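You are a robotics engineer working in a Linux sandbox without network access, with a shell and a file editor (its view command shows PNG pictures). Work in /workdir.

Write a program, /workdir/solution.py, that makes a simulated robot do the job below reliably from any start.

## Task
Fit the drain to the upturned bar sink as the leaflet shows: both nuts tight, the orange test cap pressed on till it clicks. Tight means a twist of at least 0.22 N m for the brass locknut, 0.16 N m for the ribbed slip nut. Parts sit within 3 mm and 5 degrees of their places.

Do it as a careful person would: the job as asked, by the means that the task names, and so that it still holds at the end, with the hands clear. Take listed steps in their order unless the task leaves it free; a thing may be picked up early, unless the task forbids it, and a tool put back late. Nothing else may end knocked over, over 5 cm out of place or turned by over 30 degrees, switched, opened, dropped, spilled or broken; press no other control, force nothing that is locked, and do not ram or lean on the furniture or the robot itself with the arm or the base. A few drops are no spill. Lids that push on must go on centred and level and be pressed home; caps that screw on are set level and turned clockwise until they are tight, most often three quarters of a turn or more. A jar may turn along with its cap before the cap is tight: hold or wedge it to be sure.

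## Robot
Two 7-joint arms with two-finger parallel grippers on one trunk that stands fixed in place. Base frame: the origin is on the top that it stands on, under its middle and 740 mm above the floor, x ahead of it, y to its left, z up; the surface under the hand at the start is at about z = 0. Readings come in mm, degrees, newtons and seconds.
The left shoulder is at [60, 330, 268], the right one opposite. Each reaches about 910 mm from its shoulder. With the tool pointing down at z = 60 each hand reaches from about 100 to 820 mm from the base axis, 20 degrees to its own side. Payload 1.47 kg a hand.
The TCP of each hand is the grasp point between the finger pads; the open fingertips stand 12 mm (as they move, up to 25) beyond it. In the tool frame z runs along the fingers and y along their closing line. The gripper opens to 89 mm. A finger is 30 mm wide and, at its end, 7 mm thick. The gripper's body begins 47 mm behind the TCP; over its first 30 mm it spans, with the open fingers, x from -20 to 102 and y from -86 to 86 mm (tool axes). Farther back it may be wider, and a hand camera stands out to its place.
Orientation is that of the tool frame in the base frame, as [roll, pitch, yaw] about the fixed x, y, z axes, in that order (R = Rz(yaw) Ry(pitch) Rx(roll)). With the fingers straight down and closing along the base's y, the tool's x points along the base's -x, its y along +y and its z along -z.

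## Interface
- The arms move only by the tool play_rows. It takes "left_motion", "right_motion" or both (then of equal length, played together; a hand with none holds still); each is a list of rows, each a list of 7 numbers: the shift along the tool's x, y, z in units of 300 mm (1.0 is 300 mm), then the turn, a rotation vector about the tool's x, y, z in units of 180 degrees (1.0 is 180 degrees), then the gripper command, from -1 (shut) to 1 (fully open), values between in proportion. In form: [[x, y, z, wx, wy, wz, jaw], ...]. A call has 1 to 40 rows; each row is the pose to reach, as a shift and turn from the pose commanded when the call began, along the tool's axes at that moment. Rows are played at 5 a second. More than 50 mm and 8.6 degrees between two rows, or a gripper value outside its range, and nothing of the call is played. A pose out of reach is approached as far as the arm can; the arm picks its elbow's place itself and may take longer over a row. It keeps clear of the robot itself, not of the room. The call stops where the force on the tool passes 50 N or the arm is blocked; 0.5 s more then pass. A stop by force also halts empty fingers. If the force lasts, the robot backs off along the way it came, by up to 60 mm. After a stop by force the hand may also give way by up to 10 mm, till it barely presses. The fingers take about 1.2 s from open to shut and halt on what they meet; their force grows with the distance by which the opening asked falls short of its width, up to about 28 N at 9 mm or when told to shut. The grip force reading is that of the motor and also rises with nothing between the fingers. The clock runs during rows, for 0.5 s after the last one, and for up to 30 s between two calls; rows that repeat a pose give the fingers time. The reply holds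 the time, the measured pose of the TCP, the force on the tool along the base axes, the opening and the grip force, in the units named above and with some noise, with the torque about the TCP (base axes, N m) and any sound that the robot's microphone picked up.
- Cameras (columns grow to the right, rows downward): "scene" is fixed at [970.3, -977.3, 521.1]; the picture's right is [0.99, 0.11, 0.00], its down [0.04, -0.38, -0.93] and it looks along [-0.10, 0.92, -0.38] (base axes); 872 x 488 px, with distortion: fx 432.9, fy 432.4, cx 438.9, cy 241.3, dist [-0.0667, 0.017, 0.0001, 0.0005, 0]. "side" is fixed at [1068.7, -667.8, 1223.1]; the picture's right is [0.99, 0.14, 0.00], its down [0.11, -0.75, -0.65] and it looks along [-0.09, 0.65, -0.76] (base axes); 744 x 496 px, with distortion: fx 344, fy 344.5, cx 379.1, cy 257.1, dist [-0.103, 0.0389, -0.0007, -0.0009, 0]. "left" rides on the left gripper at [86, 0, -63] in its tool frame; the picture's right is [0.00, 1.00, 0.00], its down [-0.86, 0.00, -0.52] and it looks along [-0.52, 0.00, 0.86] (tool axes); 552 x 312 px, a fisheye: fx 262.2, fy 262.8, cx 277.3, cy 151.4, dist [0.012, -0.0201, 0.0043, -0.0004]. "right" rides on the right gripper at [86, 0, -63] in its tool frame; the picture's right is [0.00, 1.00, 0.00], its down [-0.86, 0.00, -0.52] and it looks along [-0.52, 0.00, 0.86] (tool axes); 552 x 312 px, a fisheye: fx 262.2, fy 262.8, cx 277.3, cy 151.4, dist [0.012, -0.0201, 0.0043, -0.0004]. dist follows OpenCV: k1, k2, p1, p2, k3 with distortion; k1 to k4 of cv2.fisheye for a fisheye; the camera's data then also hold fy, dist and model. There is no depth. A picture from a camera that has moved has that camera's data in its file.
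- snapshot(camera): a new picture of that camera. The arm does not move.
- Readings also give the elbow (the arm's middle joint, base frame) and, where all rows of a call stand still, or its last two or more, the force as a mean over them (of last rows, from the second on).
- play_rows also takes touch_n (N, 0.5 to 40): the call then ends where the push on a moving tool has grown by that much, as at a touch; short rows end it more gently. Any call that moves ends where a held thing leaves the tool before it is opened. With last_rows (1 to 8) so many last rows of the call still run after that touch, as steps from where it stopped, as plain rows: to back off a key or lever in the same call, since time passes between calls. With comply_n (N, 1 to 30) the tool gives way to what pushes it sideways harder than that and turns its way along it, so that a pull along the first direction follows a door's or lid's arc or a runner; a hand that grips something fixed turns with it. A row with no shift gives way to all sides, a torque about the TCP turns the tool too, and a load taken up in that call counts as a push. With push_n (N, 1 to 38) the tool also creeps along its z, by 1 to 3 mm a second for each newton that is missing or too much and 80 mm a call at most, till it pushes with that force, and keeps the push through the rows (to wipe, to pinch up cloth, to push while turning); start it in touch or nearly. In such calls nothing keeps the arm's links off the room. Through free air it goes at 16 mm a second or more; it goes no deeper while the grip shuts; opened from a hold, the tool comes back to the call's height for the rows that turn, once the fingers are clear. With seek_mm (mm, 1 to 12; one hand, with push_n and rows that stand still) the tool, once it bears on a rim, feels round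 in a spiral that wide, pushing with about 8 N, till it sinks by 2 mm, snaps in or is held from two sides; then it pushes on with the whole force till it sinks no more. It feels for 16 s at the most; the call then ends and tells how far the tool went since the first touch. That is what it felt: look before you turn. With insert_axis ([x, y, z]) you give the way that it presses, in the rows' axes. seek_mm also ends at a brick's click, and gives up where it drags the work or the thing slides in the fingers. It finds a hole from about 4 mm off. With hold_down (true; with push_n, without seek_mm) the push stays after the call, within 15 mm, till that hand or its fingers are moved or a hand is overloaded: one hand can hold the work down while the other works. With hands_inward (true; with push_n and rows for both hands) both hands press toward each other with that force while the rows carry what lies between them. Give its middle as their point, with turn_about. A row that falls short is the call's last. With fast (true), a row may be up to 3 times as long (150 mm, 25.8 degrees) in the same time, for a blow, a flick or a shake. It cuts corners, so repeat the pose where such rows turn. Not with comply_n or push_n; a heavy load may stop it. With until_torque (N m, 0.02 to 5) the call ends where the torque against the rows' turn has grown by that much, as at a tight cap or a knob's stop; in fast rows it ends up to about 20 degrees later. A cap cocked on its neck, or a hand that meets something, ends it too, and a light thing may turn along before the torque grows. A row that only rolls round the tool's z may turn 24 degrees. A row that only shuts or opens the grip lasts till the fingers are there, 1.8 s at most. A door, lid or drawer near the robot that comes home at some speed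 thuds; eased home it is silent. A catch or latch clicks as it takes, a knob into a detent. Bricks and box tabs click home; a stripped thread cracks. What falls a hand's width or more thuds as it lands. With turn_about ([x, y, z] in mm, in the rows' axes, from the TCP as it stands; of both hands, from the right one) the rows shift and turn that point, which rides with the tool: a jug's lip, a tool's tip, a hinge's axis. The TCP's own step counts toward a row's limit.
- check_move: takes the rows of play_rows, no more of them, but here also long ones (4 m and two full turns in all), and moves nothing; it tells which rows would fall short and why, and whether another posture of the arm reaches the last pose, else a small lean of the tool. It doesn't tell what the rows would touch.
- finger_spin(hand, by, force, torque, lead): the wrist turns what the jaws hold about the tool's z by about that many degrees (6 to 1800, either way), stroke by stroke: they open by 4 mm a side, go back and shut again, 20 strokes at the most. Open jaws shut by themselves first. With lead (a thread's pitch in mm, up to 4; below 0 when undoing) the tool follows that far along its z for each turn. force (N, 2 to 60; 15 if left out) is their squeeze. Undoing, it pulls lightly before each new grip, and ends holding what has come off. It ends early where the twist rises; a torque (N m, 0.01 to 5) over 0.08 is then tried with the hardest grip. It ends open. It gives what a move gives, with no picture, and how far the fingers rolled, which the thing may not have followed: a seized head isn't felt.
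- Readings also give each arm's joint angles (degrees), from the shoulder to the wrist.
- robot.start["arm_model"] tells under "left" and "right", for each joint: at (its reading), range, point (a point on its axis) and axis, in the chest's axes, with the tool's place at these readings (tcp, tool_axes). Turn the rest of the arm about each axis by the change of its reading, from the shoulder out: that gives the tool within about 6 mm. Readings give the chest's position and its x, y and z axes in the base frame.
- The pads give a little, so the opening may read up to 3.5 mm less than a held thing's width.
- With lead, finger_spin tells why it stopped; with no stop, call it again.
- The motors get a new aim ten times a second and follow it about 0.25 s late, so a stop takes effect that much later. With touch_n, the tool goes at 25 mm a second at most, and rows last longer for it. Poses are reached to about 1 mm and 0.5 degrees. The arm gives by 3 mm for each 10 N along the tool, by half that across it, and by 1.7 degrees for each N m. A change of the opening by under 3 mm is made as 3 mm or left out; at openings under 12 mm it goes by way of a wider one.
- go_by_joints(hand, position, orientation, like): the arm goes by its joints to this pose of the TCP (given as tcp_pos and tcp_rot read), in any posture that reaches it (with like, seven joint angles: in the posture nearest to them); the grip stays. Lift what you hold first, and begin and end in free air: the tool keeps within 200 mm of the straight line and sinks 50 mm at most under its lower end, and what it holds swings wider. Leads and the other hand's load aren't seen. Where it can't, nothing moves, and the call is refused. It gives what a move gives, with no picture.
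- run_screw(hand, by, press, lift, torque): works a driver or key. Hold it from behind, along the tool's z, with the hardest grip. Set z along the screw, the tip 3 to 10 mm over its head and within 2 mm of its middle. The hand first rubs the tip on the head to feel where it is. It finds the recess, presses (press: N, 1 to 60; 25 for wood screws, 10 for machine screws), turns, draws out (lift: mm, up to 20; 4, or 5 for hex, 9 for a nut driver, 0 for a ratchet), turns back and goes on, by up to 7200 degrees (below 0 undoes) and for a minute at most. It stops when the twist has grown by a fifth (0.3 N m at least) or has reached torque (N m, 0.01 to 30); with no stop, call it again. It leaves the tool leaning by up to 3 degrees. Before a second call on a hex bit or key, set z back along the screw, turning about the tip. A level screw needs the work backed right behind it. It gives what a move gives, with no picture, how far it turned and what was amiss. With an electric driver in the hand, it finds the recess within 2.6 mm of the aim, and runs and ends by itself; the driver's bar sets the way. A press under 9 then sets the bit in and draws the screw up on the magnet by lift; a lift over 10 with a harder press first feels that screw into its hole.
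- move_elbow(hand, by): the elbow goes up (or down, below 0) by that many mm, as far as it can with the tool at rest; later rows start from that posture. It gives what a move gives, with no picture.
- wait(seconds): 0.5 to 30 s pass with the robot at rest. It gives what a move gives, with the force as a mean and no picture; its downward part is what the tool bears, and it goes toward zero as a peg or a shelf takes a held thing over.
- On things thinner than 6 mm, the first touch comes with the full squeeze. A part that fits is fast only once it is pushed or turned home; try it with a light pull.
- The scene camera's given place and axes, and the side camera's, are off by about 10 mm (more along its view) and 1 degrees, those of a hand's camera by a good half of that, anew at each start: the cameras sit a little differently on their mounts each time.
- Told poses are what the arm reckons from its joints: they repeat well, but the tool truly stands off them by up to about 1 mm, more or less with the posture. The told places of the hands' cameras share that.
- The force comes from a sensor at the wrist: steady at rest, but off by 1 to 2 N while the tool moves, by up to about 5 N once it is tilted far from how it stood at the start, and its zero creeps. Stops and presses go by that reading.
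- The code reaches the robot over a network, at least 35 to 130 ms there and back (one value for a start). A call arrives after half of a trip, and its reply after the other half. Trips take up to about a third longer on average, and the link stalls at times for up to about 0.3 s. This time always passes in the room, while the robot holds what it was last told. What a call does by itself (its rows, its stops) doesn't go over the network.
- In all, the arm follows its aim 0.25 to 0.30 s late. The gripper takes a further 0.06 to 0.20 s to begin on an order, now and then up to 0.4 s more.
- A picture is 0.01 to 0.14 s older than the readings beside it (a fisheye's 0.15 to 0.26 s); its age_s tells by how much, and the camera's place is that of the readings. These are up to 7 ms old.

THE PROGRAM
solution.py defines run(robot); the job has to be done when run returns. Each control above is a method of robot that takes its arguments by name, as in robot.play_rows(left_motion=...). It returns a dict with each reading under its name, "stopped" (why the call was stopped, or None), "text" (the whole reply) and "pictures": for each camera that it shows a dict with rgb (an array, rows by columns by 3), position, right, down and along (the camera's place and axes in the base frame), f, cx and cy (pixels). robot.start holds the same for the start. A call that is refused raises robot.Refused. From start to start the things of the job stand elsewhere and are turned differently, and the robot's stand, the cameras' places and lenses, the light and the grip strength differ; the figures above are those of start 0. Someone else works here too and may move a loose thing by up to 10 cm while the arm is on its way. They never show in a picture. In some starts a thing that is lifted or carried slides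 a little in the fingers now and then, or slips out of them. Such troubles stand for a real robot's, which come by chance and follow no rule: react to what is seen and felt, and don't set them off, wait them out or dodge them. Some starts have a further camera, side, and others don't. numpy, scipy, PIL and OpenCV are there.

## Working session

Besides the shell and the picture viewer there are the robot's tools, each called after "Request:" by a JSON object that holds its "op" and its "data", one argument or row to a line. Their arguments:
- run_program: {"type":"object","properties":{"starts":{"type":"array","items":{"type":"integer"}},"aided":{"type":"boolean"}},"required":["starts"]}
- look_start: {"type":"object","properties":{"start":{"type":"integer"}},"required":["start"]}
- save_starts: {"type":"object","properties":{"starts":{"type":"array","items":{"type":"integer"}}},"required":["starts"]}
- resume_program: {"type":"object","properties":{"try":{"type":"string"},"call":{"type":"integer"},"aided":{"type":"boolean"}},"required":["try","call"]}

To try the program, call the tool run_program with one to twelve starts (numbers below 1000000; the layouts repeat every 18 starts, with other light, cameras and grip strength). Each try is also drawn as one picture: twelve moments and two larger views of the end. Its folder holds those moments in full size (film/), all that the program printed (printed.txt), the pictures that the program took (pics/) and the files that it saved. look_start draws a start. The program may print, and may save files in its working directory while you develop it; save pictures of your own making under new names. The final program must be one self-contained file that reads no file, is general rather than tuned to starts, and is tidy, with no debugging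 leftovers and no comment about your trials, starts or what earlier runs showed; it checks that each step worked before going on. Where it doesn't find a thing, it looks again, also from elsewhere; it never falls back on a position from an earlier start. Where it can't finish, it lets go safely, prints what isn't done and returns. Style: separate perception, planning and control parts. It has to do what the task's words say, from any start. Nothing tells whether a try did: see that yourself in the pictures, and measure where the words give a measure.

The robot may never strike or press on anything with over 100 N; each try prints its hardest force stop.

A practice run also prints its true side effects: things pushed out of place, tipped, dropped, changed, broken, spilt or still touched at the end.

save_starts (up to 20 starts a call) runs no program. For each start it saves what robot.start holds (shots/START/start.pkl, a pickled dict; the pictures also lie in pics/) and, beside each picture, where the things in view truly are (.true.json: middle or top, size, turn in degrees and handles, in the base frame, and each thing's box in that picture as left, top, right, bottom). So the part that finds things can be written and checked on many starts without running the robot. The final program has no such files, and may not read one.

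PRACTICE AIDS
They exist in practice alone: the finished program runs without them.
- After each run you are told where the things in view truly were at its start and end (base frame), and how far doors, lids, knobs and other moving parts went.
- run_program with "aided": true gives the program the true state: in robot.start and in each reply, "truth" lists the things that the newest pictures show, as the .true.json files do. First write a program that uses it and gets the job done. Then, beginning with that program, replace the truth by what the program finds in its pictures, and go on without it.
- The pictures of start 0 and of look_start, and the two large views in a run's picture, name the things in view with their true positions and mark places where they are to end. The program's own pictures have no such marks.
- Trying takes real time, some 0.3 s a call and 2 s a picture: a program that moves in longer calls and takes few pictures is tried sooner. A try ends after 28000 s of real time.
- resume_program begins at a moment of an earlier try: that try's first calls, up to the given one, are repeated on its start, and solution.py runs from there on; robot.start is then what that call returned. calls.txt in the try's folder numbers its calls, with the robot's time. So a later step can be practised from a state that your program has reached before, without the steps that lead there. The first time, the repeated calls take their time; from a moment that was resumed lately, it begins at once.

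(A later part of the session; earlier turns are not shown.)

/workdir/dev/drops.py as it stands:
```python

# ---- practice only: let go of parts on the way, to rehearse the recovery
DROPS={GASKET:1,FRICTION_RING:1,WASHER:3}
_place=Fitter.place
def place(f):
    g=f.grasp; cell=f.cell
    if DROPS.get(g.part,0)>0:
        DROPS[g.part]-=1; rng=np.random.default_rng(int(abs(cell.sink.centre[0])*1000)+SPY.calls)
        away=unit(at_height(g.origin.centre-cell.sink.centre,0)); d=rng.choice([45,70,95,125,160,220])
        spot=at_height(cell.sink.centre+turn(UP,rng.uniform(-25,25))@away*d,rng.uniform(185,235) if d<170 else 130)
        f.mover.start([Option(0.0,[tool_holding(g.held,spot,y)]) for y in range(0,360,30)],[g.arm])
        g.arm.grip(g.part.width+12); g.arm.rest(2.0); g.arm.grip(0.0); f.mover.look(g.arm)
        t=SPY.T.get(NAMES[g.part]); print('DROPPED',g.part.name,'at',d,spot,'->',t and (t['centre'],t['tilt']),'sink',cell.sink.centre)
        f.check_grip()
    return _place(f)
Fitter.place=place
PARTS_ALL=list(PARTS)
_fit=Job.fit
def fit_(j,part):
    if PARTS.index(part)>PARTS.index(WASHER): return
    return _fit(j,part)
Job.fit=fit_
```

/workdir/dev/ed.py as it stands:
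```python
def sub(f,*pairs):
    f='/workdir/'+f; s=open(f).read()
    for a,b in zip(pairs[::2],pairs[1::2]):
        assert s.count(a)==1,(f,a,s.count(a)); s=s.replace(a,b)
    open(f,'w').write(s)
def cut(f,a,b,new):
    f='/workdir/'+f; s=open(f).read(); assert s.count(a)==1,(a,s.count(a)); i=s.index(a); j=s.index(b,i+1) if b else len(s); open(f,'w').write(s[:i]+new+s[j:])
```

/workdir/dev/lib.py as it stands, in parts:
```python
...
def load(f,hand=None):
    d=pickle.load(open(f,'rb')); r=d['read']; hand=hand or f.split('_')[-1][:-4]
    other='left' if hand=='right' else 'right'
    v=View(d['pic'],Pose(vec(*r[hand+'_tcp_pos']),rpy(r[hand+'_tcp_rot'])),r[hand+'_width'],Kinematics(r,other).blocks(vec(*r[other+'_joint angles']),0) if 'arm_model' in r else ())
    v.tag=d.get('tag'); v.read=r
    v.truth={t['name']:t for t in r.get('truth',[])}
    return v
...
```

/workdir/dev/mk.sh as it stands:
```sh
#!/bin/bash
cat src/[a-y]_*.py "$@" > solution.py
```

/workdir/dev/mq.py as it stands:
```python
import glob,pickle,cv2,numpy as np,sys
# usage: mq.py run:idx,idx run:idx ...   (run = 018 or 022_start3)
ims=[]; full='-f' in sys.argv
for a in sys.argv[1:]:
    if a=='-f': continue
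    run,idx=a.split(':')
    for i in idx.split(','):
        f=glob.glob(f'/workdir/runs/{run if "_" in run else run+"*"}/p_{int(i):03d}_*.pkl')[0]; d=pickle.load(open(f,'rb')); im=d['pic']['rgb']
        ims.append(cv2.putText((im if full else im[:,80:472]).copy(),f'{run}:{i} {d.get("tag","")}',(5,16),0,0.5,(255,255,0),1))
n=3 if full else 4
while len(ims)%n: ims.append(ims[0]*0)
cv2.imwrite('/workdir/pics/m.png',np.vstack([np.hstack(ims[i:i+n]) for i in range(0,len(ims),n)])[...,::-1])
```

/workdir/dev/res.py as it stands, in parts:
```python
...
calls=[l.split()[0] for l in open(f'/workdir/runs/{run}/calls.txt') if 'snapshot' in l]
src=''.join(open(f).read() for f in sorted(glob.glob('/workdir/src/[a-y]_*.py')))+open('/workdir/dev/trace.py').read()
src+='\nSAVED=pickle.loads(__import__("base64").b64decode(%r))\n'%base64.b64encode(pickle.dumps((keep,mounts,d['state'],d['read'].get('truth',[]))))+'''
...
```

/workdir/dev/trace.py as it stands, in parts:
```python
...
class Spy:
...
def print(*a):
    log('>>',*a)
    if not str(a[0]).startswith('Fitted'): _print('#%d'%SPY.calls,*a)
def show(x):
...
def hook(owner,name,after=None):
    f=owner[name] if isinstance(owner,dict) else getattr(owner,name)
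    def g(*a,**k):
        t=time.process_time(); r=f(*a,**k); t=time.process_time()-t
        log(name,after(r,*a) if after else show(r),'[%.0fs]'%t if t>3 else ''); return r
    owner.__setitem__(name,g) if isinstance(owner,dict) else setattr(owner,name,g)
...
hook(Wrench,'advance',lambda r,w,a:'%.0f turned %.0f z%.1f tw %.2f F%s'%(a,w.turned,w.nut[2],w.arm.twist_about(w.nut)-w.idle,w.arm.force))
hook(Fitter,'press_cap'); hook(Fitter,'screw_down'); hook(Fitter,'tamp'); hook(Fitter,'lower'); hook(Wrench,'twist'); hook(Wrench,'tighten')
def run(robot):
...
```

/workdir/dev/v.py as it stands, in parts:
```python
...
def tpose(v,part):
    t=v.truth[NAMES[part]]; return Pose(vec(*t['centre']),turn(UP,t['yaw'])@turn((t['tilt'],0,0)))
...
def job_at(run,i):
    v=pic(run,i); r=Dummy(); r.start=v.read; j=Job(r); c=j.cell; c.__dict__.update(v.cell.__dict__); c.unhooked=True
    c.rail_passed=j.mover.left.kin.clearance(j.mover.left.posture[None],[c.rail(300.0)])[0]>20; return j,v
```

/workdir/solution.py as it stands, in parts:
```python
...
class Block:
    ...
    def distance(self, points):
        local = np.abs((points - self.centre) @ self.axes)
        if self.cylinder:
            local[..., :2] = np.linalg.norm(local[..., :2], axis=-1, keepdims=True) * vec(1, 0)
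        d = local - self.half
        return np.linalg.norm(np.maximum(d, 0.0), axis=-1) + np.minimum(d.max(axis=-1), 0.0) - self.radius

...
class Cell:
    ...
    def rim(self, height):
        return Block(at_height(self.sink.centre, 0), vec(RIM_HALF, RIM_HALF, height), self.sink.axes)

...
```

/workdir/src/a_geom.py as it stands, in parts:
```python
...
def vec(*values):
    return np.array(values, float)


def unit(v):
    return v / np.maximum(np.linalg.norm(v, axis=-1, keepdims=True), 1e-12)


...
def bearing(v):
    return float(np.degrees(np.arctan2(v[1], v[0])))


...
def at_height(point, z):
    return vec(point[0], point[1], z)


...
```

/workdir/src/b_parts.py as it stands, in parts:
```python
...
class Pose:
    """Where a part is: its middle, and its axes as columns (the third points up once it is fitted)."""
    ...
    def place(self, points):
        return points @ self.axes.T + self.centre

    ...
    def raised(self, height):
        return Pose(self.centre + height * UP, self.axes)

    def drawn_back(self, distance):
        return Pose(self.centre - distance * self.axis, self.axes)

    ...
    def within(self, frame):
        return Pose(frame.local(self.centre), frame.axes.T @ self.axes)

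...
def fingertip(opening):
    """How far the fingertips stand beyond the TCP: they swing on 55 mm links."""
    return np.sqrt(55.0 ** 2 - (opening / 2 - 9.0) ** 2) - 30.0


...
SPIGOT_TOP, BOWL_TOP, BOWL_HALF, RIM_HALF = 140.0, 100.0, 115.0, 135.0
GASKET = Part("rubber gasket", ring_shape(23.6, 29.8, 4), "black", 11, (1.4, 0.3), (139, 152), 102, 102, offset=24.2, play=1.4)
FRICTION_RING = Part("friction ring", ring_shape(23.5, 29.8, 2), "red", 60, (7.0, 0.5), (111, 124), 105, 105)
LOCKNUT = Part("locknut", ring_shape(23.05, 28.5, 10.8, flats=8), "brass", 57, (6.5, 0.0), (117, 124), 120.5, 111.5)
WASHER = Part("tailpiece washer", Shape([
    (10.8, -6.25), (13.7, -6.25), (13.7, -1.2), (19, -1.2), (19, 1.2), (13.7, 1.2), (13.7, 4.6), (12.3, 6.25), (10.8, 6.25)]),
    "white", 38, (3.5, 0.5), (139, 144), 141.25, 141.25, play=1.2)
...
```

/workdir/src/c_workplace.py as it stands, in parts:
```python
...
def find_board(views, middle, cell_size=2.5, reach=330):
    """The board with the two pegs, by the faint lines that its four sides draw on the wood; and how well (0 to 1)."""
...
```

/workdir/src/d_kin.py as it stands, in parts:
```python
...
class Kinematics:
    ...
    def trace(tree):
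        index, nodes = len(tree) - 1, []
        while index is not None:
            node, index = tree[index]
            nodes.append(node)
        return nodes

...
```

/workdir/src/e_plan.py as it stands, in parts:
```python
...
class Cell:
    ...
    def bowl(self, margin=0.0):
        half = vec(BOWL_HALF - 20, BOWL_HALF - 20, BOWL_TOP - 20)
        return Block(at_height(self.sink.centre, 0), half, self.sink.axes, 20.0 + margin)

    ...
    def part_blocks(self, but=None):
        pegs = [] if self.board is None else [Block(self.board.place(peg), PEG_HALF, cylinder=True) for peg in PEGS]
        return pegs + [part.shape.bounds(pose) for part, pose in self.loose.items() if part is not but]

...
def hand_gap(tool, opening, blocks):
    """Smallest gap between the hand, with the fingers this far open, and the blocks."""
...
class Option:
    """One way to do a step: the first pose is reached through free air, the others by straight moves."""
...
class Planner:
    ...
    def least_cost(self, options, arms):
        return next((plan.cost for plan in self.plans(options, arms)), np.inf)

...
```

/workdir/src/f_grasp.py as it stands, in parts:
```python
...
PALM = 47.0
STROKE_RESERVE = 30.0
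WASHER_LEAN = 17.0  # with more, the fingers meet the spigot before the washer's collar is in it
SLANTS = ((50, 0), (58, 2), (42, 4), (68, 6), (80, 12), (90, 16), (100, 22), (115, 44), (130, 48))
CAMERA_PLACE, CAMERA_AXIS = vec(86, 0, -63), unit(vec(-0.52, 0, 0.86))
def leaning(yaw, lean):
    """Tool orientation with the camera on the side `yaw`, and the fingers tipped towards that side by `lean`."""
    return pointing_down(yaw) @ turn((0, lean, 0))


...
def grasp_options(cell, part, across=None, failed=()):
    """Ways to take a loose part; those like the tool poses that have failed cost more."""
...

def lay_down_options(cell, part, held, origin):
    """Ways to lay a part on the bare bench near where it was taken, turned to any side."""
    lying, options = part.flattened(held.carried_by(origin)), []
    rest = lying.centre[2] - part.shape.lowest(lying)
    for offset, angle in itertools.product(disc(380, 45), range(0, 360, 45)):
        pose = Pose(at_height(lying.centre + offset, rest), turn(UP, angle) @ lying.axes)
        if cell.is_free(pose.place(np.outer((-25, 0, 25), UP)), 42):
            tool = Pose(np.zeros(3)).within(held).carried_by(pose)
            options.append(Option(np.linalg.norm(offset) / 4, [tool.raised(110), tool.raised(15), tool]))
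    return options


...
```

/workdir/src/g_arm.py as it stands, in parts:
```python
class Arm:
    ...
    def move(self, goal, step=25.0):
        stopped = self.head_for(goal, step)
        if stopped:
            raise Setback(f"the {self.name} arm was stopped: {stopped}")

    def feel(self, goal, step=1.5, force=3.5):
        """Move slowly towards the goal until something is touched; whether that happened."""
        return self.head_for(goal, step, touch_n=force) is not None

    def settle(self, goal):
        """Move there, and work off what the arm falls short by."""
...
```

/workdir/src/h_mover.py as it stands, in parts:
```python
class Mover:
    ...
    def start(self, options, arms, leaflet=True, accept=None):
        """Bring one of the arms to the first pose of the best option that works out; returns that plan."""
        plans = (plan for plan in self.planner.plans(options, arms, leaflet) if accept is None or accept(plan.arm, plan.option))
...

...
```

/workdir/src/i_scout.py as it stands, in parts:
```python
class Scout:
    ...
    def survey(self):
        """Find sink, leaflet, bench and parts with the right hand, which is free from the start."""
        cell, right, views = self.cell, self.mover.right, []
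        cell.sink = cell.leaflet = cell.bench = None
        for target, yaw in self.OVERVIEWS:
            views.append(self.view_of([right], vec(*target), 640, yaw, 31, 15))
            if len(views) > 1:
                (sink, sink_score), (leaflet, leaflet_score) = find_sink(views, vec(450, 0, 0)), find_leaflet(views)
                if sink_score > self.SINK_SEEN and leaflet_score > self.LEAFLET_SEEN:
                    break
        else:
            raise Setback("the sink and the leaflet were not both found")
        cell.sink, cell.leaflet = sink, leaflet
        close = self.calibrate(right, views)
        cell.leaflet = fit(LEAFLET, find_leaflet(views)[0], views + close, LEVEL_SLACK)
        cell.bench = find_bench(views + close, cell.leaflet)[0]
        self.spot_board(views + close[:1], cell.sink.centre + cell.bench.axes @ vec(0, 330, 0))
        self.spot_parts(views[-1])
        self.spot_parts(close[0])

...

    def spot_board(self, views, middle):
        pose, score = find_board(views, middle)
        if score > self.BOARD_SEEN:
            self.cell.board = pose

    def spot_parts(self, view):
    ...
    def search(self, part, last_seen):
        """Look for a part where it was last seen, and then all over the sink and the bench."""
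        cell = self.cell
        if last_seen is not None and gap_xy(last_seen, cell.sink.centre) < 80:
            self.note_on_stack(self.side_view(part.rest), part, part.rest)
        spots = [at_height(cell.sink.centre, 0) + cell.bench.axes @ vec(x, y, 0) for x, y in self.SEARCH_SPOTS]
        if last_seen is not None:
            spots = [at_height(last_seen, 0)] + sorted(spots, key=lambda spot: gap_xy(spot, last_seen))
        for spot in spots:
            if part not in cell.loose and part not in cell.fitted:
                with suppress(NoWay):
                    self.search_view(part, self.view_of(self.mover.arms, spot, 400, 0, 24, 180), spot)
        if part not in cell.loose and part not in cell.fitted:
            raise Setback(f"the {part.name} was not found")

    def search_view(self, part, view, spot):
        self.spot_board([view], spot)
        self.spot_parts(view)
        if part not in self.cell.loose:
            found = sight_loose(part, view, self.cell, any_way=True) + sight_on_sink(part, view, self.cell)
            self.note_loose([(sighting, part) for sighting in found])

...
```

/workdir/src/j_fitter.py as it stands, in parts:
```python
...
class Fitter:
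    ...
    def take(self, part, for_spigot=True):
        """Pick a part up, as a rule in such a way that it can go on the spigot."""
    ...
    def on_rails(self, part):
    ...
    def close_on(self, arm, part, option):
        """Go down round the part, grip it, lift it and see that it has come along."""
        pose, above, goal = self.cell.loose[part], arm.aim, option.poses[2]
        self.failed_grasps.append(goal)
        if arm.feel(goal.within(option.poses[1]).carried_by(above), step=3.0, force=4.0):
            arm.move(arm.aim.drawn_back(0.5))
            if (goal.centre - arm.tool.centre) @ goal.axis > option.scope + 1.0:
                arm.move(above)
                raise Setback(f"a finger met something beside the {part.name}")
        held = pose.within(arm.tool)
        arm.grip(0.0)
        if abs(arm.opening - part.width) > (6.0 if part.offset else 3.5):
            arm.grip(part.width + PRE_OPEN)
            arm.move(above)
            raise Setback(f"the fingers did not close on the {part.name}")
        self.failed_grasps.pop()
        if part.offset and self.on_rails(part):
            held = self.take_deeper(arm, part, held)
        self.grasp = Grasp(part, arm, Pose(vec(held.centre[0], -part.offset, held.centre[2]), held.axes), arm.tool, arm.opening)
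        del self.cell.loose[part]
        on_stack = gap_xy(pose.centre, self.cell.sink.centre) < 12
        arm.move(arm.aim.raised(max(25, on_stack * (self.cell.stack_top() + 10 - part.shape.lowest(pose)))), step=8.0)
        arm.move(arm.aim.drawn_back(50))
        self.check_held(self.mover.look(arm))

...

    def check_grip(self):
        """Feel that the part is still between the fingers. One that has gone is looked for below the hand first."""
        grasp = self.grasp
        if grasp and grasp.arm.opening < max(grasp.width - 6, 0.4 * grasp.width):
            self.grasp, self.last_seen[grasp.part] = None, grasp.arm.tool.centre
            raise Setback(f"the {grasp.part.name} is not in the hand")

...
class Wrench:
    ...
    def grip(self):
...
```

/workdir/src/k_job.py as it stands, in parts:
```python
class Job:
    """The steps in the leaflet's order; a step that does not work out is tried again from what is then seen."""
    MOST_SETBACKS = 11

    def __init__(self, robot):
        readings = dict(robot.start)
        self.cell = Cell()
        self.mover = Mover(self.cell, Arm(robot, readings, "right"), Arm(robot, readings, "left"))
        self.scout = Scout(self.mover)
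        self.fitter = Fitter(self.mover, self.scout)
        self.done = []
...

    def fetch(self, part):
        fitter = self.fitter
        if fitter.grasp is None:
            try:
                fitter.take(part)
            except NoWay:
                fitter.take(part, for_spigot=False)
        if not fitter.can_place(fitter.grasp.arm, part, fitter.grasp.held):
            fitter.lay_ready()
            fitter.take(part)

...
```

```bash
cd /workdir; grep -n "DROPPED friction" -A22 runs/034_start78/log.txt | cut -c1-210; echo; grep -n "DROPPED friction" -A16 runs/034_start72/log.txt | cut -c1-210
```

```text
77:#174 p24 234s >> DROPPED friction ring at 160 [ 437.1 -113.6  226.6] -> ([420.0, -103.0, 2.0], 177) sink [479.2  40.8 140. ]
78-#174 p24 234s >> Setback: the friction ring is not in the hand.
79-#175 p24 235s start right c2/0 q[ 162   36 -135  135   18   51   17] [ 434.6 -114.   304.3] t156.0 y0 
80-#177 p25 236s find_board ([ 544.1 -248.    -0. ] t0.0 y97, 0.65) 
81-#177 p25 236s note_loose  cap[529 395  14]1  nut[352 407  13]4 sher[504 222  14]24 iece[557 464  41]1 knut[ 432 -229   27]1 ring[ 423 -104   16]2 
82-#178 p25 242s start right c27/14 q[ 158   15 -132  144   31   42  100] [ 421.7 -107.8   33.9] t167.9 y-97 
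83-#181 p26 245s sight_again friction ring [ 420.6 -103.6    1.7] t2.2 y0 s=1.68| err [ 0.6 -0.6 -0.3] t177 y-88.0 
84-#181 p26 245s look_closer [ 420.5 -103.9    2.2] t2.3 y0 
85-#181 p26 245s nearby_grasp None 
86-#181 p26 245s >> Setback: no safe way there was found.
87-#181 p26 245s >> Setback: no safe way there was found.
88-#185 p26 257s park True right 
89-#186 p26 258s park True left 
90-#189 p26 263s start right c4/0 q[101  17 -68  75   2  79  37] [496.   40.8 463.1] t156.0 y0 
91-#193 p27 270s start right c4/0 q[ 78  17 -57  70  36  90 -63] [479.2  57.6 463.1] t156.0 y90 
92-#195 p28 271s find_sink ([479.5  40.3 140. ] t0.0 y86, 0.69) 
93-#196 p28 274s start right c2/0 q[ 74  29 -47  80  21  80  27] [512.6  40.3 273.8] t180.0 y0 
94-#198 p29 275s sight_stack [479.4  40.7 140. ] t0.0 y86 s=0.59| err [ 0.4 -1.3  0. ] t0 y86.0 
95-#200 p29 278s start right c5/0 q[ 70 -28 -26 134 -34  58  60] [ 417.4 -103.9  304.3] t156.0 y0 
96-#202 p30 279s find_board ([ 544.2 -247.5   -0. ] t0.0 y97, 0.65) 
97-#202 p30 279s note_loose  cap[529 395  14]1  nut[352 407  13]4 sher[504 222  14]24 iece[557 464  41]1 knut[ 432 -229   27]1 ring[ 422 -103   16]2 
98-#204 p30 284s start right c26/14 q[ 67 -13 -41 145   1  37 123] [ 421.2 -107.2   33.5] t167.8 y-97 
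99-#207 p31 287s sight_again friction ring [ 420.3 -103.9    2. ] t2.0 y0 s=1.71| err [ 0.3 -0.9  0. ] t177 y-88.0 

77:#175 p24 236s >> DROPPED friction ring at 70 [511.6 -29.1 187.8] -> ([512.0, -31.0, 101.0], 0) sink [492.   38.1 140. ]
78-#175 p24 236s >> Setback: the friction ring is not in the hand.
79-#177 p24 242s park True right 
80-#179 p24 244s start left c3/0 q[-147  -47  163   48   19  105   22] [576.5  38.1 225.7] t160.0 y0 
81-#182 p25 247s sight_stack [492.2  36.9 140. ] t0.0 y16 s=0.52| err [ 0.2 -0.1 -0. ] t0 y-74.0 
82-#182 p25 247s sight_on_stack friction ring [492.4  36.4 103.5] t0.5 y16 s=0.55| err [-19.6  67.4   2.5] t0 y179.0 
83-#183 p25 250s park True left 
84-#185 p25 253s start right c3/0 q[ 134   16 -102  114    3   49   33] [508.3 -29.3 304.3] t156.0 y0 
85-#187 p26 254s find_board ([549.8  14.    0. ] t0.0 y17, 0.63) 
86-#187 p26 254s note_loose  cap[346 390  14]3 iece[471 313  41]2  nut[630 439  13]4 knut[ 453 -256   27]1 sher[472 479  10]15 
87-#187 p26 254s sight_on_sink ([512.5 -30.6 100.4] t0.7 y0 s=1.77) 
88-#187 p26 254s note_loose  cap[346 390  14]3 iece[471 313  41]2  nut[630 439  13]4 knut[ 453 -256   27]1 sher[472 479  10]15 ring[512 -31 100]1 
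89-#187 p26 254s >> Setback: no safe way there was found.
90-#187 p26 254s >> Setback: no safe way there was found.
91-#192 p26 266s park True right 
92-#193 p26 267s park True left 
93-#195 p26 270s start right c4/0 q[ 96  19 -65  73   3  79  35] [509.   36.9 463.1] t156.0 y0 
```

```bash
cd /workdir && grep -n "DROPPED friction" -A75 runs/034_start83/log.txt | grep -v "note_loose\|find_board\|park\|nearby" | cut -c1-200; echo; sed -n '/pinch_leaflet/,/DROPPED friction/p' runs/034_start83/log.txt | grep -v "note_loose\|find_board\|park\|nearby\|start " | cut -c1-200 | head -48
```

```text
109:#221 p33 300s >> DROPPED friction ring at 125 [552.7 -90.4 210.3] -> ([601.0, -148.0, 2.0], 178) sink [490.7  18.1 140. ]
110-#221 p33 300s >> Setback: the friction ring is not in the hand.
111-#222 p33 302s start right c2/0 q[ 40  -2 -10 114 -16  48  39] [550.7 -90.3 304.3] t156.0 y0 
114-#226 p34 308s start right c18/11 q[ 35  27 -28  99  30  62  68] [ 602.1 -149.3   33.1] t166.3 y-75 
115-#229 p35 311s sight_again friction ring [ 600.9 -147.7    2. ] t1.9 y0 s=1.66| err [-0.1  0.3  0. ] t178 y-92.0 
116-#229 p35 311s look_closer [ 600.9 -147.7    2. ] t1.9 y0 
118-#233 p36 315s sight_again friction ring [ 600.9 -147.2    2. ] t2.0 y0 s=1.72| err [-0.1  0.8  0. ] t178 y-92.0 
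119-#233 p36 315s look_closer [ 600.9 -147.5    2.1] t2.1 y1 
121-#238 p36 324s feel False right [ 601.6 -148.1   22.5] F[0.7 0.3 0.1] w75.1 short 0.5 
122-#239 p36 326s    stopped play_rows stopped in row 1 (right hand): the held thing left the tool; the commanded pose is now the measured one
123-#239 p36 326s    text play_rows ['stopped in row 1 (right hand): the held thing left the tool; the commanded pose is now the measured one']
124-#241 p36 329s >> Setback: the fingers did not close on the friction ring.
125-#248 p36 338s start right c26/10 q[ 44  29 -31  97  19  60  20] [ 601.5 -147.9   21.7] t177.9 y-15 
126-#250 p37 339s sight_again friction ring [ 613.5 -149.2    1. ] t0.0 y1 s=1.79| err [-3.5 -2.2 -0. ] t180 y-92.0 
127-#250 p37 339s look_closer [ 613.5 -149.2    1. ] t0.0 y1 
129-#256 p38 345s sight_again friction ring [ 613.5 -149.     1. ] t0.0 y1 s=1.72| err [-3.5 -2.  -0. ] t180 y-92.0 
130-#256 p38 345s look_closer [ 613.5 -149.1    1. ] t0.0 y1 
132-#258 p38 351s feel False right [ 613.8 -149.1   20.6] F[ 0.5  0.3 -0.1] w74.8 short 0.4 
133-#261 p38 356s >> Setback: the fingers did not close on the friction ring.
136-#268 p38 367s start right c3/0 q[ 97  12 -62  78  -4  77  38] [507.5  18.1 463.1] t156.0 y0 
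137-#273 p39 374s start right c4/0 q[ 78  17 -61  71  37  91 -66] [490.7  35.  463.1] t156.0 y90 
138-#275 p40 375s find_sink ([490.9  17.9 140. ] t0.0 y74, 0.80) 
139-#276 p40 378s start right c2/0 q[ 74  28 -49  82  21  80  24] [523.9  17.9 273.8] t180.0 y0 
140-#278 p41 379s sight_stack [490.8  17.8 140. ] t0.0 y74 s=0.60| err [-0.2  0.8 -0. ] t0 y74.0 
141-#279 p41 381s start right c2/0 q[ 76   2 -55 111 -10  46  27] [ 597.8 -147.5  304.3] t156.0 y0 
144-#282 p42 386s start right c49/36 q[ 43  30 -30  95  16  59   9] [ 619.7 -140.7   30.5] t179.1 y0 
145-#285 p43 389s sight_again friction ring [ 618.5 -139.8    1. ] t0.0 y0 s=1.81| err [-0.5  0.2 -0. ] t180 y-99.0 
146-#285 p43 389s look_closer [ 618.5 -139.8    1. ] t0.0 y1 
148-#288 p44 392s sight_again friction ring [ 618.3 -139.8    1. ] t0.0 y1 s=1.71| err [-0.7  0.2 -0. ] t180 y-99.0 
149-#288 p44 392s look_closer [ 618.4 -139.8    1. ] t0.0 y1 
151-#290 p44 398s feel False right [ 618.3 -139.9   20.6] F[ 0.5  0.3 -0.1] w74.8 short 0.3 
152-#293 p44 403s    stopped play_rows stopped in row 3 (right hand): the held thing left the tool; the commanded pose is now the measured one
153-#293 p44 403s    text play_rows ['stopped in row 3 (right hand): the held thing left the tool; the commanded pose is now the measured one']
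154-#293 p44 403s >> Setback: the right arm was stopped: stopped in row 3 (right hand): the held thing left the tool; the commanded pose is now the measured one.
155-#295 p44 405s >> Setback: the friction ring is not in the hand.
156-#296 p44 407s start right c2/0 q[ 45   5 -24 107  -9  46  26] [ 614.6 -139.7  304.3] t156.0 y0 
159-#299 p45 411s start right c45/35 q[ 39  28 -24  97  13  57  10] [ 618.9 -146.    30.2] t178.6 y0 
160-#302 p46 414s sight_again friction ring [ 617.8 -145.4    1. ] t0.0 y0 s=1.82| err [ -1.2  -5.4 -25. ] t180 y-99.0 
161-#302 p46 414s look_closer [ 617.8 -145.4    1. ] t0.0 y0 
163-#308 p47 419s sight_again friction ring [ 617.7 -145.7    1. ] t0.0 y0 s=1.69| err [ -1.3  -5.7 -25. ] t180 y-99.0 
164-#308 p47 419s look_closer [ 617.7 -145.5    1. ] t0.0 y0 
166-#310 p47 425s feel False right [ 617.8 -145.2   20.8] F[ 0.5  0.1 -0.1] w75.5 short 0.3 
167-#312 p47 429s    stopped play_rows stopped in row 4 (right hand): the held thing left the tool; the commanded pose is now the measured one
168-#312 p47 429s    text play_rows ['stopped in row 4 (right hand): the held thing left the tool; the commanded pose is now the measured one']
169-#312 p47 429s >> Setback: the right arm was stopped: stopped in row 4 (right hand): the held thing left the tool; the commanded pose is now the measured one.
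170-#316 p47 433s start right c10/0 q[ 33  30 -17  96  10  55  11] [ 617.8 -145.7   21.6] t179.9 y0 
171-#318 p47 438s feel True right [ 617.9 -145.5   24.1] F[0.  0.2 0.8] w0.0 short 6.5 
174-#326 p47 452s start right c3/0 q[ 87   9 -49  77  -8  78  40] [507.7  17.8 463.1] t156.0 y0 
175-#331 p48 459s start right c3/0 q[ 69  14 -47  71  32  89 -64] [490.8  34.7 463.1] t156.0 y90 
176-#333 p49 460s find_sink ([490.7  17.8 140. ] t0.0 y74, 0.80) 
177-#334 p49 463s start right c2/0 q[ 72  27 -46  82  19  79  25] [523.8  17.8 273.8] t180.0 y0 
178-#336 p50 464s sight_stack [490.9  18.  140. ] t0.0 y74 s=0.58| err [-0.1  1.  -0. ] t0 y74.0 
179-#337 p50 467s start right c1/0 q[ 64   6 -45 107  -5  46  23] [ 616.2 -146.   304.3] t156.0 y0 
182-#340 p51 472s start right c46/35 q[ 44  28 -30  97  16  57   8] [ 619.  -148.8   30.3] t178.4 y0 
183-#343 p52 475s sight_again friction ring [ 617.7 -148.8    1. ] t0.0 y0 s=1.81| err [-0.3  0.2 -0. ] t180 y-100.0 
184-#343 p52 475s look_closer [ 617.7 -148.8    1. ] t0.0 y0 

#35 p6 50s pinch_leaflet right [126.8 -97.8 270.2] F[-0.5 -1.4 -0.7] w2.7 
#36 p6 52s slide_leaflet right [ 123.  -147.1  270.4] F[-1.3 -0.1 -0.4] w3.1 
#53 p6 73s slide_leaflet right [127.3 -97.5 269.8] F[-1.  -1.7 -0.6] w2.7 
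#76 p10 101s calibrate ([-1.4 -0.1  5.8 -0.3 -0.1  0.2], [491.8  16.9 140. ] t0.0 y73) 
#83 p11 114s sight_again rubber gasket [ 628.5 -253.4   23. ] t0.0 y0 s=1.51| err [-0.5  0.6 -0. ] t0 y90.0 
#83 p11 114s look_closer [ 628.5 -253.4   23. ] t0.0 y0 
#83 p11 114s rail_bearing 91 
#89 p12 120s sight_again rubber gasket [ 628.3 -253.5   23. ] t0.0 y0 s=1.47| err [-0.7  0.5 -0. ] t0 y90.0 
#89 p12 120s look_closer [ 628.4 -253.5   23. ] t0.0 y1 
#89 p12 120s rail_bearing 91 
#94 p12 127s feel False right [ 603.6 -254.    46.7] F[0.1 0.  0. ] w25.8 short 0.6 
#98 p12 133s feel False right [ 592.2 -253.8   40.8] F[0.  0.2 0.2] w17.3 short 0.6 
#103 p13 137s sight_held rubber gasket from [ -0.2 -24.2  17.9] ax-0.2 to [ -0.5 -23.2  18. ] t178.8 y-90 s=1.70 ax-1.1 | err [-0.5  1.5 -0.1] t0 
#111 p14 148s >> DROPPED rubber gasket at 95 [539.  -65.6 221.3] -> ([529.0, -81.0, 102.0], 0) sink [491.8  16.9 140. ]
#111 p14 148s >> Setback: the rubber gasket is not in the hand.
#114 p15 150s sight_on_sink ([528.4 -80.1 101. ] t0.9 y0 s=1.70, [518.4 -82.5  14.2] t20.0 y2 s=0.80, [562.9 -66.5  24.6] t45.0 y-6 s=0.48) 
#118 p16 159s sight_again rubber gasket [528.3 -80.5 102. ] t0.0 y0 s=1.53| err [-0.7  0.5 -0. ] t0 y177.0 
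#118 p16 159s look_closer [528.3 -80.5 102. ] t0.0 y0 
#121 p17 162s sight_again rubber gasket [528.4 -80.5 102. ] t0.0 y0 s=1.55| err [-0.6  0.5 -0. ] t0 y177.0 
#121 p17 162s look_closer [528.4 -80.5 102. ] t0.0 y0 
#124 p17 168s feel False right [ 522.3 -103.4  125. ] F[0.3 0.  0. ] w25.8 short 0.4 
#129 p18 173s sight_held rubber gasket from [  0.2 -24.2  23. ] ax-0.0 to [ -0.  -24.6  22.5] t179.1 y-15 s=1.73 ax-0.9 | err [ 0.1 -0.7 -0.5] t0 
#132 p19 177s >> Setback: the rubber gasket is not in the hand.
#133 p19 178s    stopped go_by_joints stopped (right hand): the held thing left the tool; the commanded pose is now the measured one
#133 p19 178s    text go_by_joints ['stopped (right hand): the held thing left the tool; the commanded pose is now the measured one']
#133 p19 178s >> Setback: the right arm was stopped: stopped (right hand): the held thing left the tool; the commanded pose is now the measured one.
#148 p21 200s find_sink ([490.8  17.6 140. ] t0.0 y74, 0.81) 
#151 p22 205s sight_stack [490.8  17.9 140. ] t0.0 y74 s=0.59| err [-0.2  0.9 -0. ] t0 y74.0 
#158 p23 213s sight_stack [491.3  16.7 140. ] t0.0 y74 s=0.45| err [ 0.3 -0.3 -0. ] t0 y74.0 
#158 p23 213s sight_on_stack rubber gasket [491.6  16.7 100.4] t0.7 y74 s=1.02| err [ 33.6  -2.3 -23.6] t50 y-145.0 
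#164 p24 222s sight_on_sink ([458.   20.  122.1] t50.1 y12 s=1.03, [561.5 -10.5 112.2] t18.0 y0 s=0.21) 
#168 p25 234s sight_again rubber gasket [457.2  21.1 123.9] t49.2 y14 s=1.18| err [-0.8  2.1 -0.1] t50 y-145.0 
#168 p25 234s look_closer [457.3  21.1 123.9] t49.2 y14 
#173 p26 238s sight_again rubber gasket [457.8  20.6 123.9] t49.7 y14 s=1.26| err [-0.2  1.6 -0.1] t50 y-145.0 
#173 p26 238s look_closer [457.7  20.9 123.8] t49.6 y13 
#178 p26 246s feel False right [442.2  46.7 139.2] F[-0.5 -1.4 -1.3] w25.8 short 0.3 
#183 p27 251s sight_held rubber gasket from [ -0.2 -24.2  23.8] ax11.6 to [ -9.  -23.9  23.9] t166.1 y178 s=1.58 ax13.7 | err [ 1.8  2.7 -0.9] t54 
#189 p28 259s sight_held rubber gasket from [ -9.  -23.9  23.9] ax13.7 to [ -8.5 -25.   22.2] t165.8 y178 s=1.53 ax14.0 | err [ 2.   1.3 -2.4] t3 
#189 p28 259s sight_stack [490.5  17.9 140. ] t0.0 y74 s=0.61| err [-0.5  0.9 -0. ] t0 y74.0 
#193 p28 265s feel True right [493.4  -7.1 167.8] F[-0.8 -0.4  0.3] w6.5 short 5.2 
#193 p28 265s lower True 
#197 p29 268s sight_stack [490.7  18.1 140. ] t0.0 y74 s=0.57| err [-0.3  1.1 -0. ] t0 y74.0 
#197 p29 268s sight_on_stack rubber gasket [491.5  18.  101.1] t0.4 y-178 s=1.65| err [-0.5  1.  -0.9] t0 y49.0 
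#197 p29 268s >> Fitted: rubber gasket.
#201 p30 274s sight_again friction ring [ 548.9 -323.9   22. ] t0.0 y-0 s=1.67| err [-1.1  1.1 -0. ] t0 y90.0 
#201 p30 274s look_closer [ 548.9 -323.9   22. ] t0.0 y-0 
#201 p30 274s rail_bearing 90 
#204 p31 276s sight_again friction ring [ 548.8 -323.9   22. ] t0.0 y0 s=1.64| err [-1.2  1.1 -0. ] t0 y90.0 
```

```bash
cd /workdir && python - <<'EOF'
import pickle,glob
for i in (13,18,19,27,28):
    d=pickle.load(open(glob.glob(f'runs/034_start83/p_{i:03d}*')[0],'rb')); r=d['read']; print(i,r['right_width'],r['right_finger_force'],r['right_tcp_pos'],[ (t['centre'],t['tilt']) for t in r['truth'] if 'gasket' in t['name']])
EOF
python dev/mq.py 034_start83:18,19,28,36 034_start78:26 034_start74:16,17,18; for r in 72 74 78; do echo == $r; sed -n '/DROPPED rubber/,/Fitted: rubber/p' runs/034_start$r/log.txt | grep "feel\|sight_held\|on_stack\|>>\|look_closer" | cut -c1-190; done
```

```text
13 11.2 28.1 [592.2, -254.3, 116.0] [([617.0, -254.0, 98.0], 0)]
18 10.9 28.0 [522.1, -103.2, 200.0] [([528.0, -80.0, 177.0], 0)]
19 0.0 22.4 [492.7, -9.1, 224.8] [([458.0, 19.0, 124.0], 50)]
27 6.5 27.3 [412.4, 51.3, 203.5] [([437.0, 24.0, 194.0], 54)]
28 6.5 27.4 [464.3, -7.2, 227.4] [([460.0, 19.0, 201.0], 3)]
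== 72
#105 p14 148s >> DROPPED rubber gasket at 160 [618.5 -61.8 222.5] -> ([616.0, -93.0, 3.0], 2) sink [492.4  36.8 140. ]
#105 p14 148s >> Setback: the rubber gasket is not in the hand.
#112 p16 156s look_closer [615.8 -92.3   2. ] t0.0 y0 
#118 p17 162s look_closer [615.5 -92.6   2.8] t1.6 y0 
#123 p17 171s feel False right [ 597.4 -109.3   25.6] F[-0.2 -0.1 -0.3] w26.0 short 0.6 
#128 p18 176s sight_held rubber gasket from [ -0.  -24.2  23.2] ax-0.0 to [ -0.2 -24.   22.5] t179.9 y-49 s=1.71 ax-0.1 | err [-0.1 -0.4  0.2] t2 
#134 p19 184s sight_held rubber gasket from [ -0.2 -24.   22.5] ax-0.1 to [ -0.3 -24.5  22.7] t179.4 y-49 s=1.71 ax0.6 | err [-0.7 -0.1 -0.5] t1 
#141 p19 193s feel True right [479.6  16.9 165.4] F[-0.1  0.   0.7] w11.2 short 3.6 
#145 p20 196s sight_on_stack rubber gasket [491.8  37.6 101.4] t0.3 y19 s=1.57| err [-0.2  1.6 -0.6] t0 y21.0 
#145 p20 196s >> Fitted: rubber gasket.
== 74
#116 p14 164s >> DROPPED rubber gasket at 220 [582.  -78.1 130. ] -> ([578.0, -173.0, 20.0], 162) sink [493.5 123.3 140. ]
#116 p14 164s >> Setback: the rubber gasket is not in the hand.
#123 p16 176s look_closer [ 577.5 -173.2   20.5] t19.1 y4 
#129 p17 182s look_closer [ 549.9 -182.8   11. ] t0.0 y3 
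#132 p18 187s look_closer [ 549.8 -182.4   11. ] t0.0 y3 
#138 p19 192s look_closer [ 549.7 -182.4   11. ] t0.0 y3 
#143 p19 200s feel True right [ 569.4 -197.2   46.1] F[ 0.2 -0.6  0.4] w25.9 short 11.9 
#145 p19 202s >> Setback: a finger met something beside the rubber gasket.
#150 p20 209s look_closer [ 549.2 -182.3   11. ] t0.0 y0 
#156 p21 215s look_closer [ 549.  -182.4   11. ] t0.0 y0 
#158 p21 221s feel False right [ 539.1 -159.3   34.7] F[ 0.2 -0.8 -0.1] w25.9 short 1.0 
#163 p22 226s sight_held rubber gasket from [  0.4 -24.2  23.8] ax-0.1 to [  0.4 -23.5  25.2] t179.8 y-156 s=1.84 ax0.1 | err [0.2 0.4 1.4] t180 
#169 p23 236s sight_held rubber gasket from [  0.4 -23.5  25.2] ax0.1 to [  0.4 -23.6  25.5] t179.7 y-156 s=1.83 ax0.3 | err [0.6 0.5 1.7] t180 
#175 p23 244s feel False right [481.3 144.9 165.6] F[-0.4 -1.2  1.8] w11.2 short 1.8 
#179 p24 247s sight_on_stack rubber gasket [492.8 123.  101.5] t0.2 y6 s=1.53| err [-0.2  1.  -0.5] t180 y3.0 
#179 p24 247s >> Fitted: rubber gasket.
== 78
#114 p14 156s >> DROPPED rubber gasket at 160 [578.9 -83.3 198.9] -> ([577.0, -118.0, 3.0], 2) sink [478.7  41.4 140. ]
#114 p14 156s >> Setback: the rubber gasket is not in the hand.
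#121 p16 165s look_closer [ 577.5 -118.4    2. ] t0.0 y-0 
#125 p17 169s look_closer [ 577.7 -118.4    2.9] t1.6 y0 
#130 p17 177s feel False right [ 558.1 -133.3   25.8] F[-0.1 -0.2 -0.1] w26.0 short 0.2 
#135 p18 182s sight_held rubber gasket from [  0.7 -24.2  23.5] ax-0.3 to [  0.6 -24.3  23.9] t179.7 y-52 s=1.79 ax0.2 | err [ 0.2 -0.5  0.3] t2 
#141 p19 190s sight_held rubber gasket from [  0.6 -24.3  23.9] ax0.2 to [  0.6 -24.   24.6] t179.5 y-52 s=1.80 ax0.5 | err [0.4 0.8 1.4] t1 
#145 p19 196s feel True right [466.3  20.1 165.3] F[-0.5 -0.2  0.6] w10.9 short 1.8 
#149 p20 199s sight_on_stack rubber gasket [480.   41.2 101.6] t0.2 y22 s=1.62| err [-0.  -0.8 -0.4] t0 y20.0 
#149 p20 199s >> Fitted: rubber gasket.
```

View /workdir/pics/m.png

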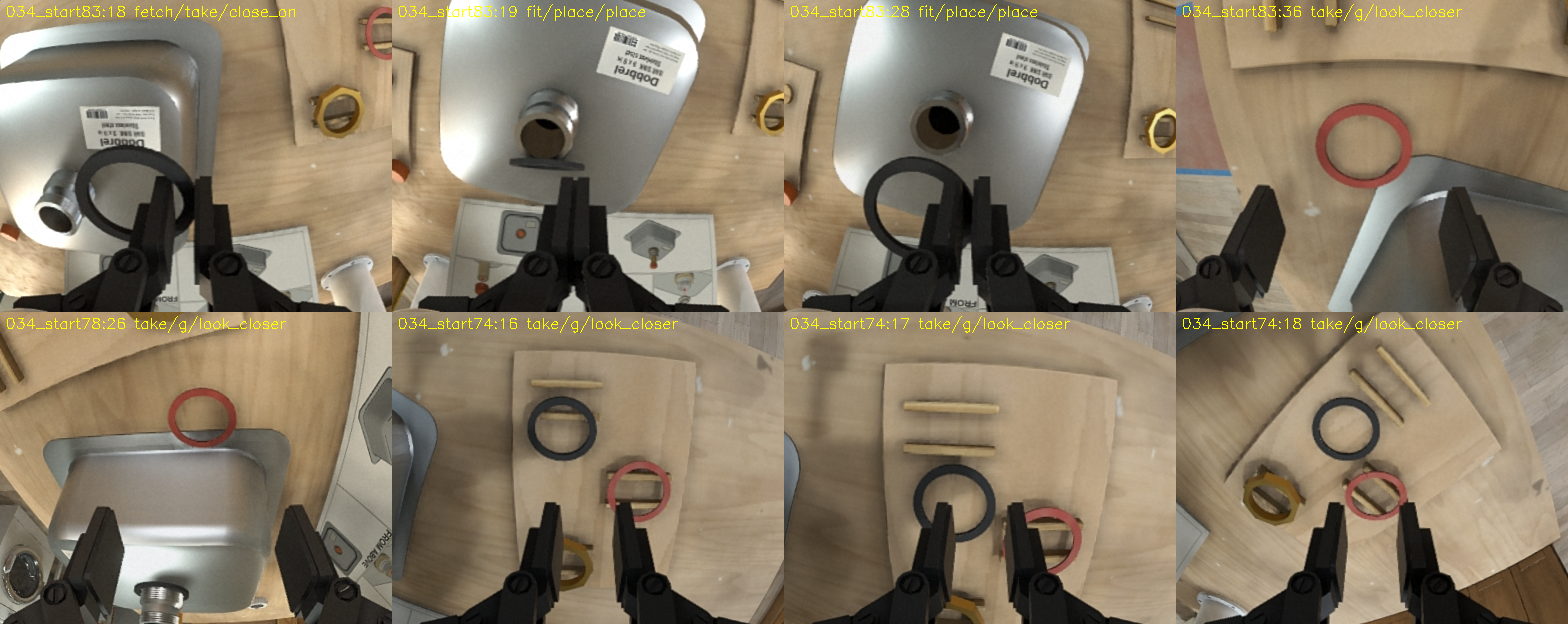

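```bash
cd /workdir && cat > /tmp/e.py <<'EOF'
exec(open('/workdir/dev/ed.py').read())
sub('src/b_parts.py','(7.0, 0.5), (111, 124)','(7.0, -1.0), (111, 124)','"black", 11, (1.4, 0.3)','"black", 11, (1.4, -1.0)')
sub('src/j_fitter.py','''        held = pose.within(arm.tool)
        arm.grip(0.0)
''','''        if part.shape.high < 3 and pose.tilt < 8 and not self.on_rails(part):
            arm.grip(part.width + 6)
            arm.feel(arm.aim.raised(-4.0), force=2.5)  # a thin ring needs the fingertips right on the top that it lies on
        held = pose.within(arm.tool)
        arm.grip(0.0)
''',
'''    def check_grip(self):''','''    def drag_out(self, part):
        """Draw a part away from the bowl's wall with a corner of the shut fingers."""
        plan = self.mover.start(drag_options(self.cell, part), self.mover.arms)
        arm, (above, near, down, away) = plan.arm, plan.option.poses
        arm.grip(0.0)
        arm.settle(near)
        arm.feel(down)
        arm.feel(Pose(at_height(away.centre, arm.aim.centre[2] - 0.4), away.axes), step=3.0, force=10.0)
        pose = self.cell.loose[part]
        self.cell.loose[part] = Pose(pose.centre + DRAG * unit(away.centre - down.centre), pose.axes)
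        arm.move(arm.aim.raised(60))

    def check_grip(self):''')
sub('src/f_grasp.py','''def lay_down_options(''','''def drag_options(cell, part):
    """Ways to put a corner of the shut fingers in or on a part by the bowl and draw it out: above, near, down and away."""
    pose, blocks, options = cell.loose[part], [cell.bowl(), *cell.part_blocks(but=part)], []
    local = cell.sink.local(pose.centre)[:2]
    if not 0 < np.abs(local).max() - BOWL_HALF < 70 or pose.centre[2] > 50:
        return []
    out = cell.sink.axes[:, :2] @ (np.sign(local) * (np.abs(local) == np.abs(local).max()))
    slack = max(part.shape.profile[:, 0].min() - 5, 0) if pose.tilt < 60 else 0.0
    for askew, lean in itertools.product((0, 20, -20, 40, -40), (-20, -28, 40, 48)):
        axes = leaning(bearing(out) + askew + 180 * (lean > 0), lean)
        down = Pose(at_height(pose.centre, -3) - axes @ vec(-15 * np.sign(lean), 0, fingertip(0)), axes)
        near, away = down.raised(2 * pose.centre[2] + 12), Pose(down.centre + (DRAG + slack) * out, axes)
        gap = min(hand_gap(at, 0.0, blocks) for at in (near, down, away))
        if gap > 1.5:
            options.append(Option(0.2 * abs(askew) + max(15 - gap, 0), [near.drawn_back(130), near, down, away]))
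    return options


def lay_down_options(''','''STROKE_RESERVE = 30.0
''','''STROKE_RESERVE = 30.0
DRAG = 40.0
''')
cut('src/k_job.py','    def fetch(','        if not fitter.can_place','''    def pick_up(self, part):
        """Take the part, if possible in such a way that it can go on the spigot; draw it out first where it is hemmed in."""
        for for_spigot in (True, False):
            with suppress(NoWay):
                return self.fitter.take(part, for_spigot)
        self.fitter.drag_out(part)
        return self.fitter.take(part, for_spigot=False)

    def fetch(self, part):
        fitter = self.fitter
        if fitter.grasp is None:
            self.pick_up(part)
''')
sub('src/k_job.py','MOST_SETBACKS = 11','MOST_SETBACKS = 14')
sub('src/i_scout.py','''        self.spot_board(views + close[:1], cell.sink.centre + cell.bench.axes @ vec(0, 330, 0))
''','''        self.spot_board(views + close[:1])
''','''    def spot_board(self, views, middle):
        pose, score = find_board(views, middle)
        if score > self.BOARD_SEEN:
            self.cell.board = pose
''','''    def spot_board(self, views):
        """Find the board with the pegs, on the sink's left; the one on its right holds the rings."""
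        cell = self.cell
        pose, score = find_board(views, cell.sink.centre + cell.bench.axes @ vec(0, 330, 0))
        if score > self.BOARD_SEEN and (pose.centre - cell.sink.centre) @ cell.bench.axes[:, 1] > RIM_HALF + 40:
            cell.board = pose
''','''24, 180), spot)
''','''24, 180))
''','''    def search_view(self, part, view, spot):
        self.spot_board([view], spot)
''','''    def search_view(self, part, view):
        self.spot_board([view])
''')
sub('dev/trace.py',"hook(Fitter,'press_cap');","hook(Fitter,'press_cap'); hook(Fitter,'drag_out'); hook(Wrench,'set_on_thread',lambda r,w:show(w.nut[2]));")
sub('dev/drops.py','DROPS={GASKET:1,FRICTION_RING:1,WASHER:3}','DROPS={FRICTION_RING:1,WASHER:4}','d=rng.choice([45,70,95,125,160,220])','d=rng.choice([45,70,95,125,140,160,220] if g.part is WASHER else [150,160])')
EOF
python /tmp/e.py; cat > /tmp/a.py <<'EOF'
exec(open('/workdir/dev/v.py').read())
for run,i in (('034_start78',27),('034_start78',31),('034_start72',27),('034_start83',36)):
    j,v=job_at(run,i); c=j.cell
    if FRICTION_RING not in c.loose: c.loose[FRICTION_RING]=Pose(tpose(v,FRICTION_RING).centre)
    o=grasp_options(c,FRICTION_RING); d=drag_options(c,FRICTION_RING)
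    print(run,c.sink.local(c.loose[FRICTION_RING].centre).round(),len(o),j.mover.planner.least_cost(o,j.mover.arms),len(d),[(round(x.cost),round(x.poses[0].tilt),round(x.poses[0].axes[2,0],1)) for x in d],j.mover.planner.least_cost(d,j.mover.arms))
c.loose.pop(FRICTION_RING)
for off in (134,145,160):
  for ax in (vec(1,0.3,0),vec(0.3,1,0),vec(-0.3,-1,0),vec(-1,0,0)):
    c.loose[WASHER]=Pose(at_height(c.sink.place(ax*off),7)); o=grasp_options(c,WASHER); d=drag_options(c,WASHER)
    print(off,ax,c.loose[WASHER].centre.round(),len(o),round(j.mover.planner.least_cost(o,j.mover.arms),1),len(d),round(j.mover.planner.least_cost(d,j.mover.arms),1))
EOF
python /tmp/a.py; grep -n "find_board" runs/033_*/log.txt | grep " p6 " | cut -c1-120; grep -h "pipe board" runs/033_start55/printed.txt | head -1
```

```text
034_start78 [-147.   51. -138.] 0 inf 10 [(10, 160, np.float64(-0.3)), (10, 140, np.float64(0.6)), (15, 160, np.float64(-0.3)), (12, 140, np.float64(0.6)), (14, 160, np.float64(-0.3)), (16, 152, np.float64(-0.5)), (15, 140, np.float64(0.6)), (20, 140, np.float64(0.6)), (15, 140, np.float64(0.6)), (18, 132, np.float64(0.7))] 19.794171153285102
034_start78 [-148.   48. -124.] 12 24.279054971954764 10 [(10, 160, np.float64(-0.3)), (11, 140, np.float64(0.6)), (14, 160, np.float64(-0.3)), (12, 140, np.float64(0.6)), (13, 160, np.float64(-0.3)), (17, 152, np.float64(-0.5)), (16, 140, np.float64(0.6)), (20, 140, np.float64(0.6)), (16, 140, np.float64(0.6)), (19, 132, np.float64(0.7))] 19.76557300956927
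034_start72 [ -0. -71. -39.] 14 3.7429923640524696 0 [] inf
034_start83 [-128. -153. -138.] 5 16.974970898368497 18 [(0, 160, np.float64(-0.3)), (0, 152, np.float64(-0.5)), (0, 140, np.float64(0.6)), (0, 132, np.float64(0.7)), (9, 160, np.float64(-0.3)), (4, 152, np.float64(-0.5)), (4, 140, np.float64(0.6)), (4, 132, np.float64(0.7)), (4, 160, np.float64(-0.3)), (4, 152, np.float64(-0.5)), (4, 140, np.float64(0.6)), (4, 132, np.float64(0.7)), (14, 140, np.float64(0.6)), (8, 132, np.float64(0.7)), (8, 160, np.float64(-0.3)), (8, 152, np.float64(-0.5)), (8, 140, np.float64(0.6)), (8, 132, np.float64(0.7))] 18.723016676615742
134 [1.  0.3 0. ] [490. 158.   7.] 1 43.9 0 inf
134 [0.3 1.  0. ] [374.  95.   7.] 1 inf 1 inf
134 [-0.3 -1.   0. ] [608. -58.   7.] 1 42.6 1 45.4
134 [-1.  0.  0.] [ 453. -110.    7.] 1 44.1 0 inf
145 [1.  0.3 0. ] [490. 169.   7.] 3 34.6 13 9.9
145 [0.3 1.  0. ] [364. 101.   7.] 3 inf 15 inf
145 [-0.3 -1.   0. ] [617. -65.   7.] 3 34.3 15 35.9
145 [-1.  0.  0.] [ 450. -121.    7.] 3 34.6 11 12.2
160 [1.  0.3 0. ] [490. 185.   7.] 5 21.5 15 4.9
160 [0.3 1.  0. ] [351. 110.   7.] 5 inf 18 inf
160 [-0.3 -1.   0. ] [630. -73.   7.] 5 27.6 18 36.6
160 [-1.  0.  0.] [ 445. -135.    7.] 5 20.4 13 6.5
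runs/033_start55/log.txt:12:#29 p6 34s find_board ([467.7 306.   -0. ] t0.0 y95, 0.62) 
runs/033_start57/log.txt:12:#28 p6 32s find_board ([516.5 395.7  -0. ] t0.0 y80, 0.61) 
runs/033_start58/log.txt:12:#26 p6 30s find_board ([618.4 227.7  -0. ] t0.0 y46, 0.69) 
runs/033_start59/log.txt:12:#26 p6 30s find_board ([489.8 362.1  -0. ] t0.0 y90, 0.60) 
runs/033_start61/log.txt:12:#26 p6 31s find_board ([489.8 358.7  -0. ] t0.0 y90, 0.74) 
runs/033_start62/log.txt:12:#27 p6 32s find_board ([488.1 359.6  -0. ] t0.0 y90, 0.71) 
runs/033_start63/log.txt:12:#30 p6 35s find_board ([510.9 399.6  -0. ] t0.0 y94, 0.75) 
runs/033_start64/log.txt:12:#29 p6 34s find_board ([487.3 359.1  -0. ] t0.0 y90, 0.78) 
```

```bash
cd /workdir && cat > /tmp/e.py <<'EOF'
exec(open('/workdir/dev/ed.py').read())
sub('src/i_scout.py','''        if score > self.BOARD_SEEN and (pose.centre - cell.sink.centre) @ cell.bench.axes[:, 1] > RIM_HALF + 40:
''','''        on_the_left = (pose.centre - cell.sink.centre) @ cell.bench.axes[:, 1] > 0
        if score > self.BOARD_SEEN and on_the_left and cell.rim(0).distance(pose.centre) > 50:
''')
EOF
python /tmp/e.py; dev/mk.sh dev/trace.py dev/drops.py; python -c "import ast;ast.parse(open('solution.py').read())"
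```

```text
(no output)
```

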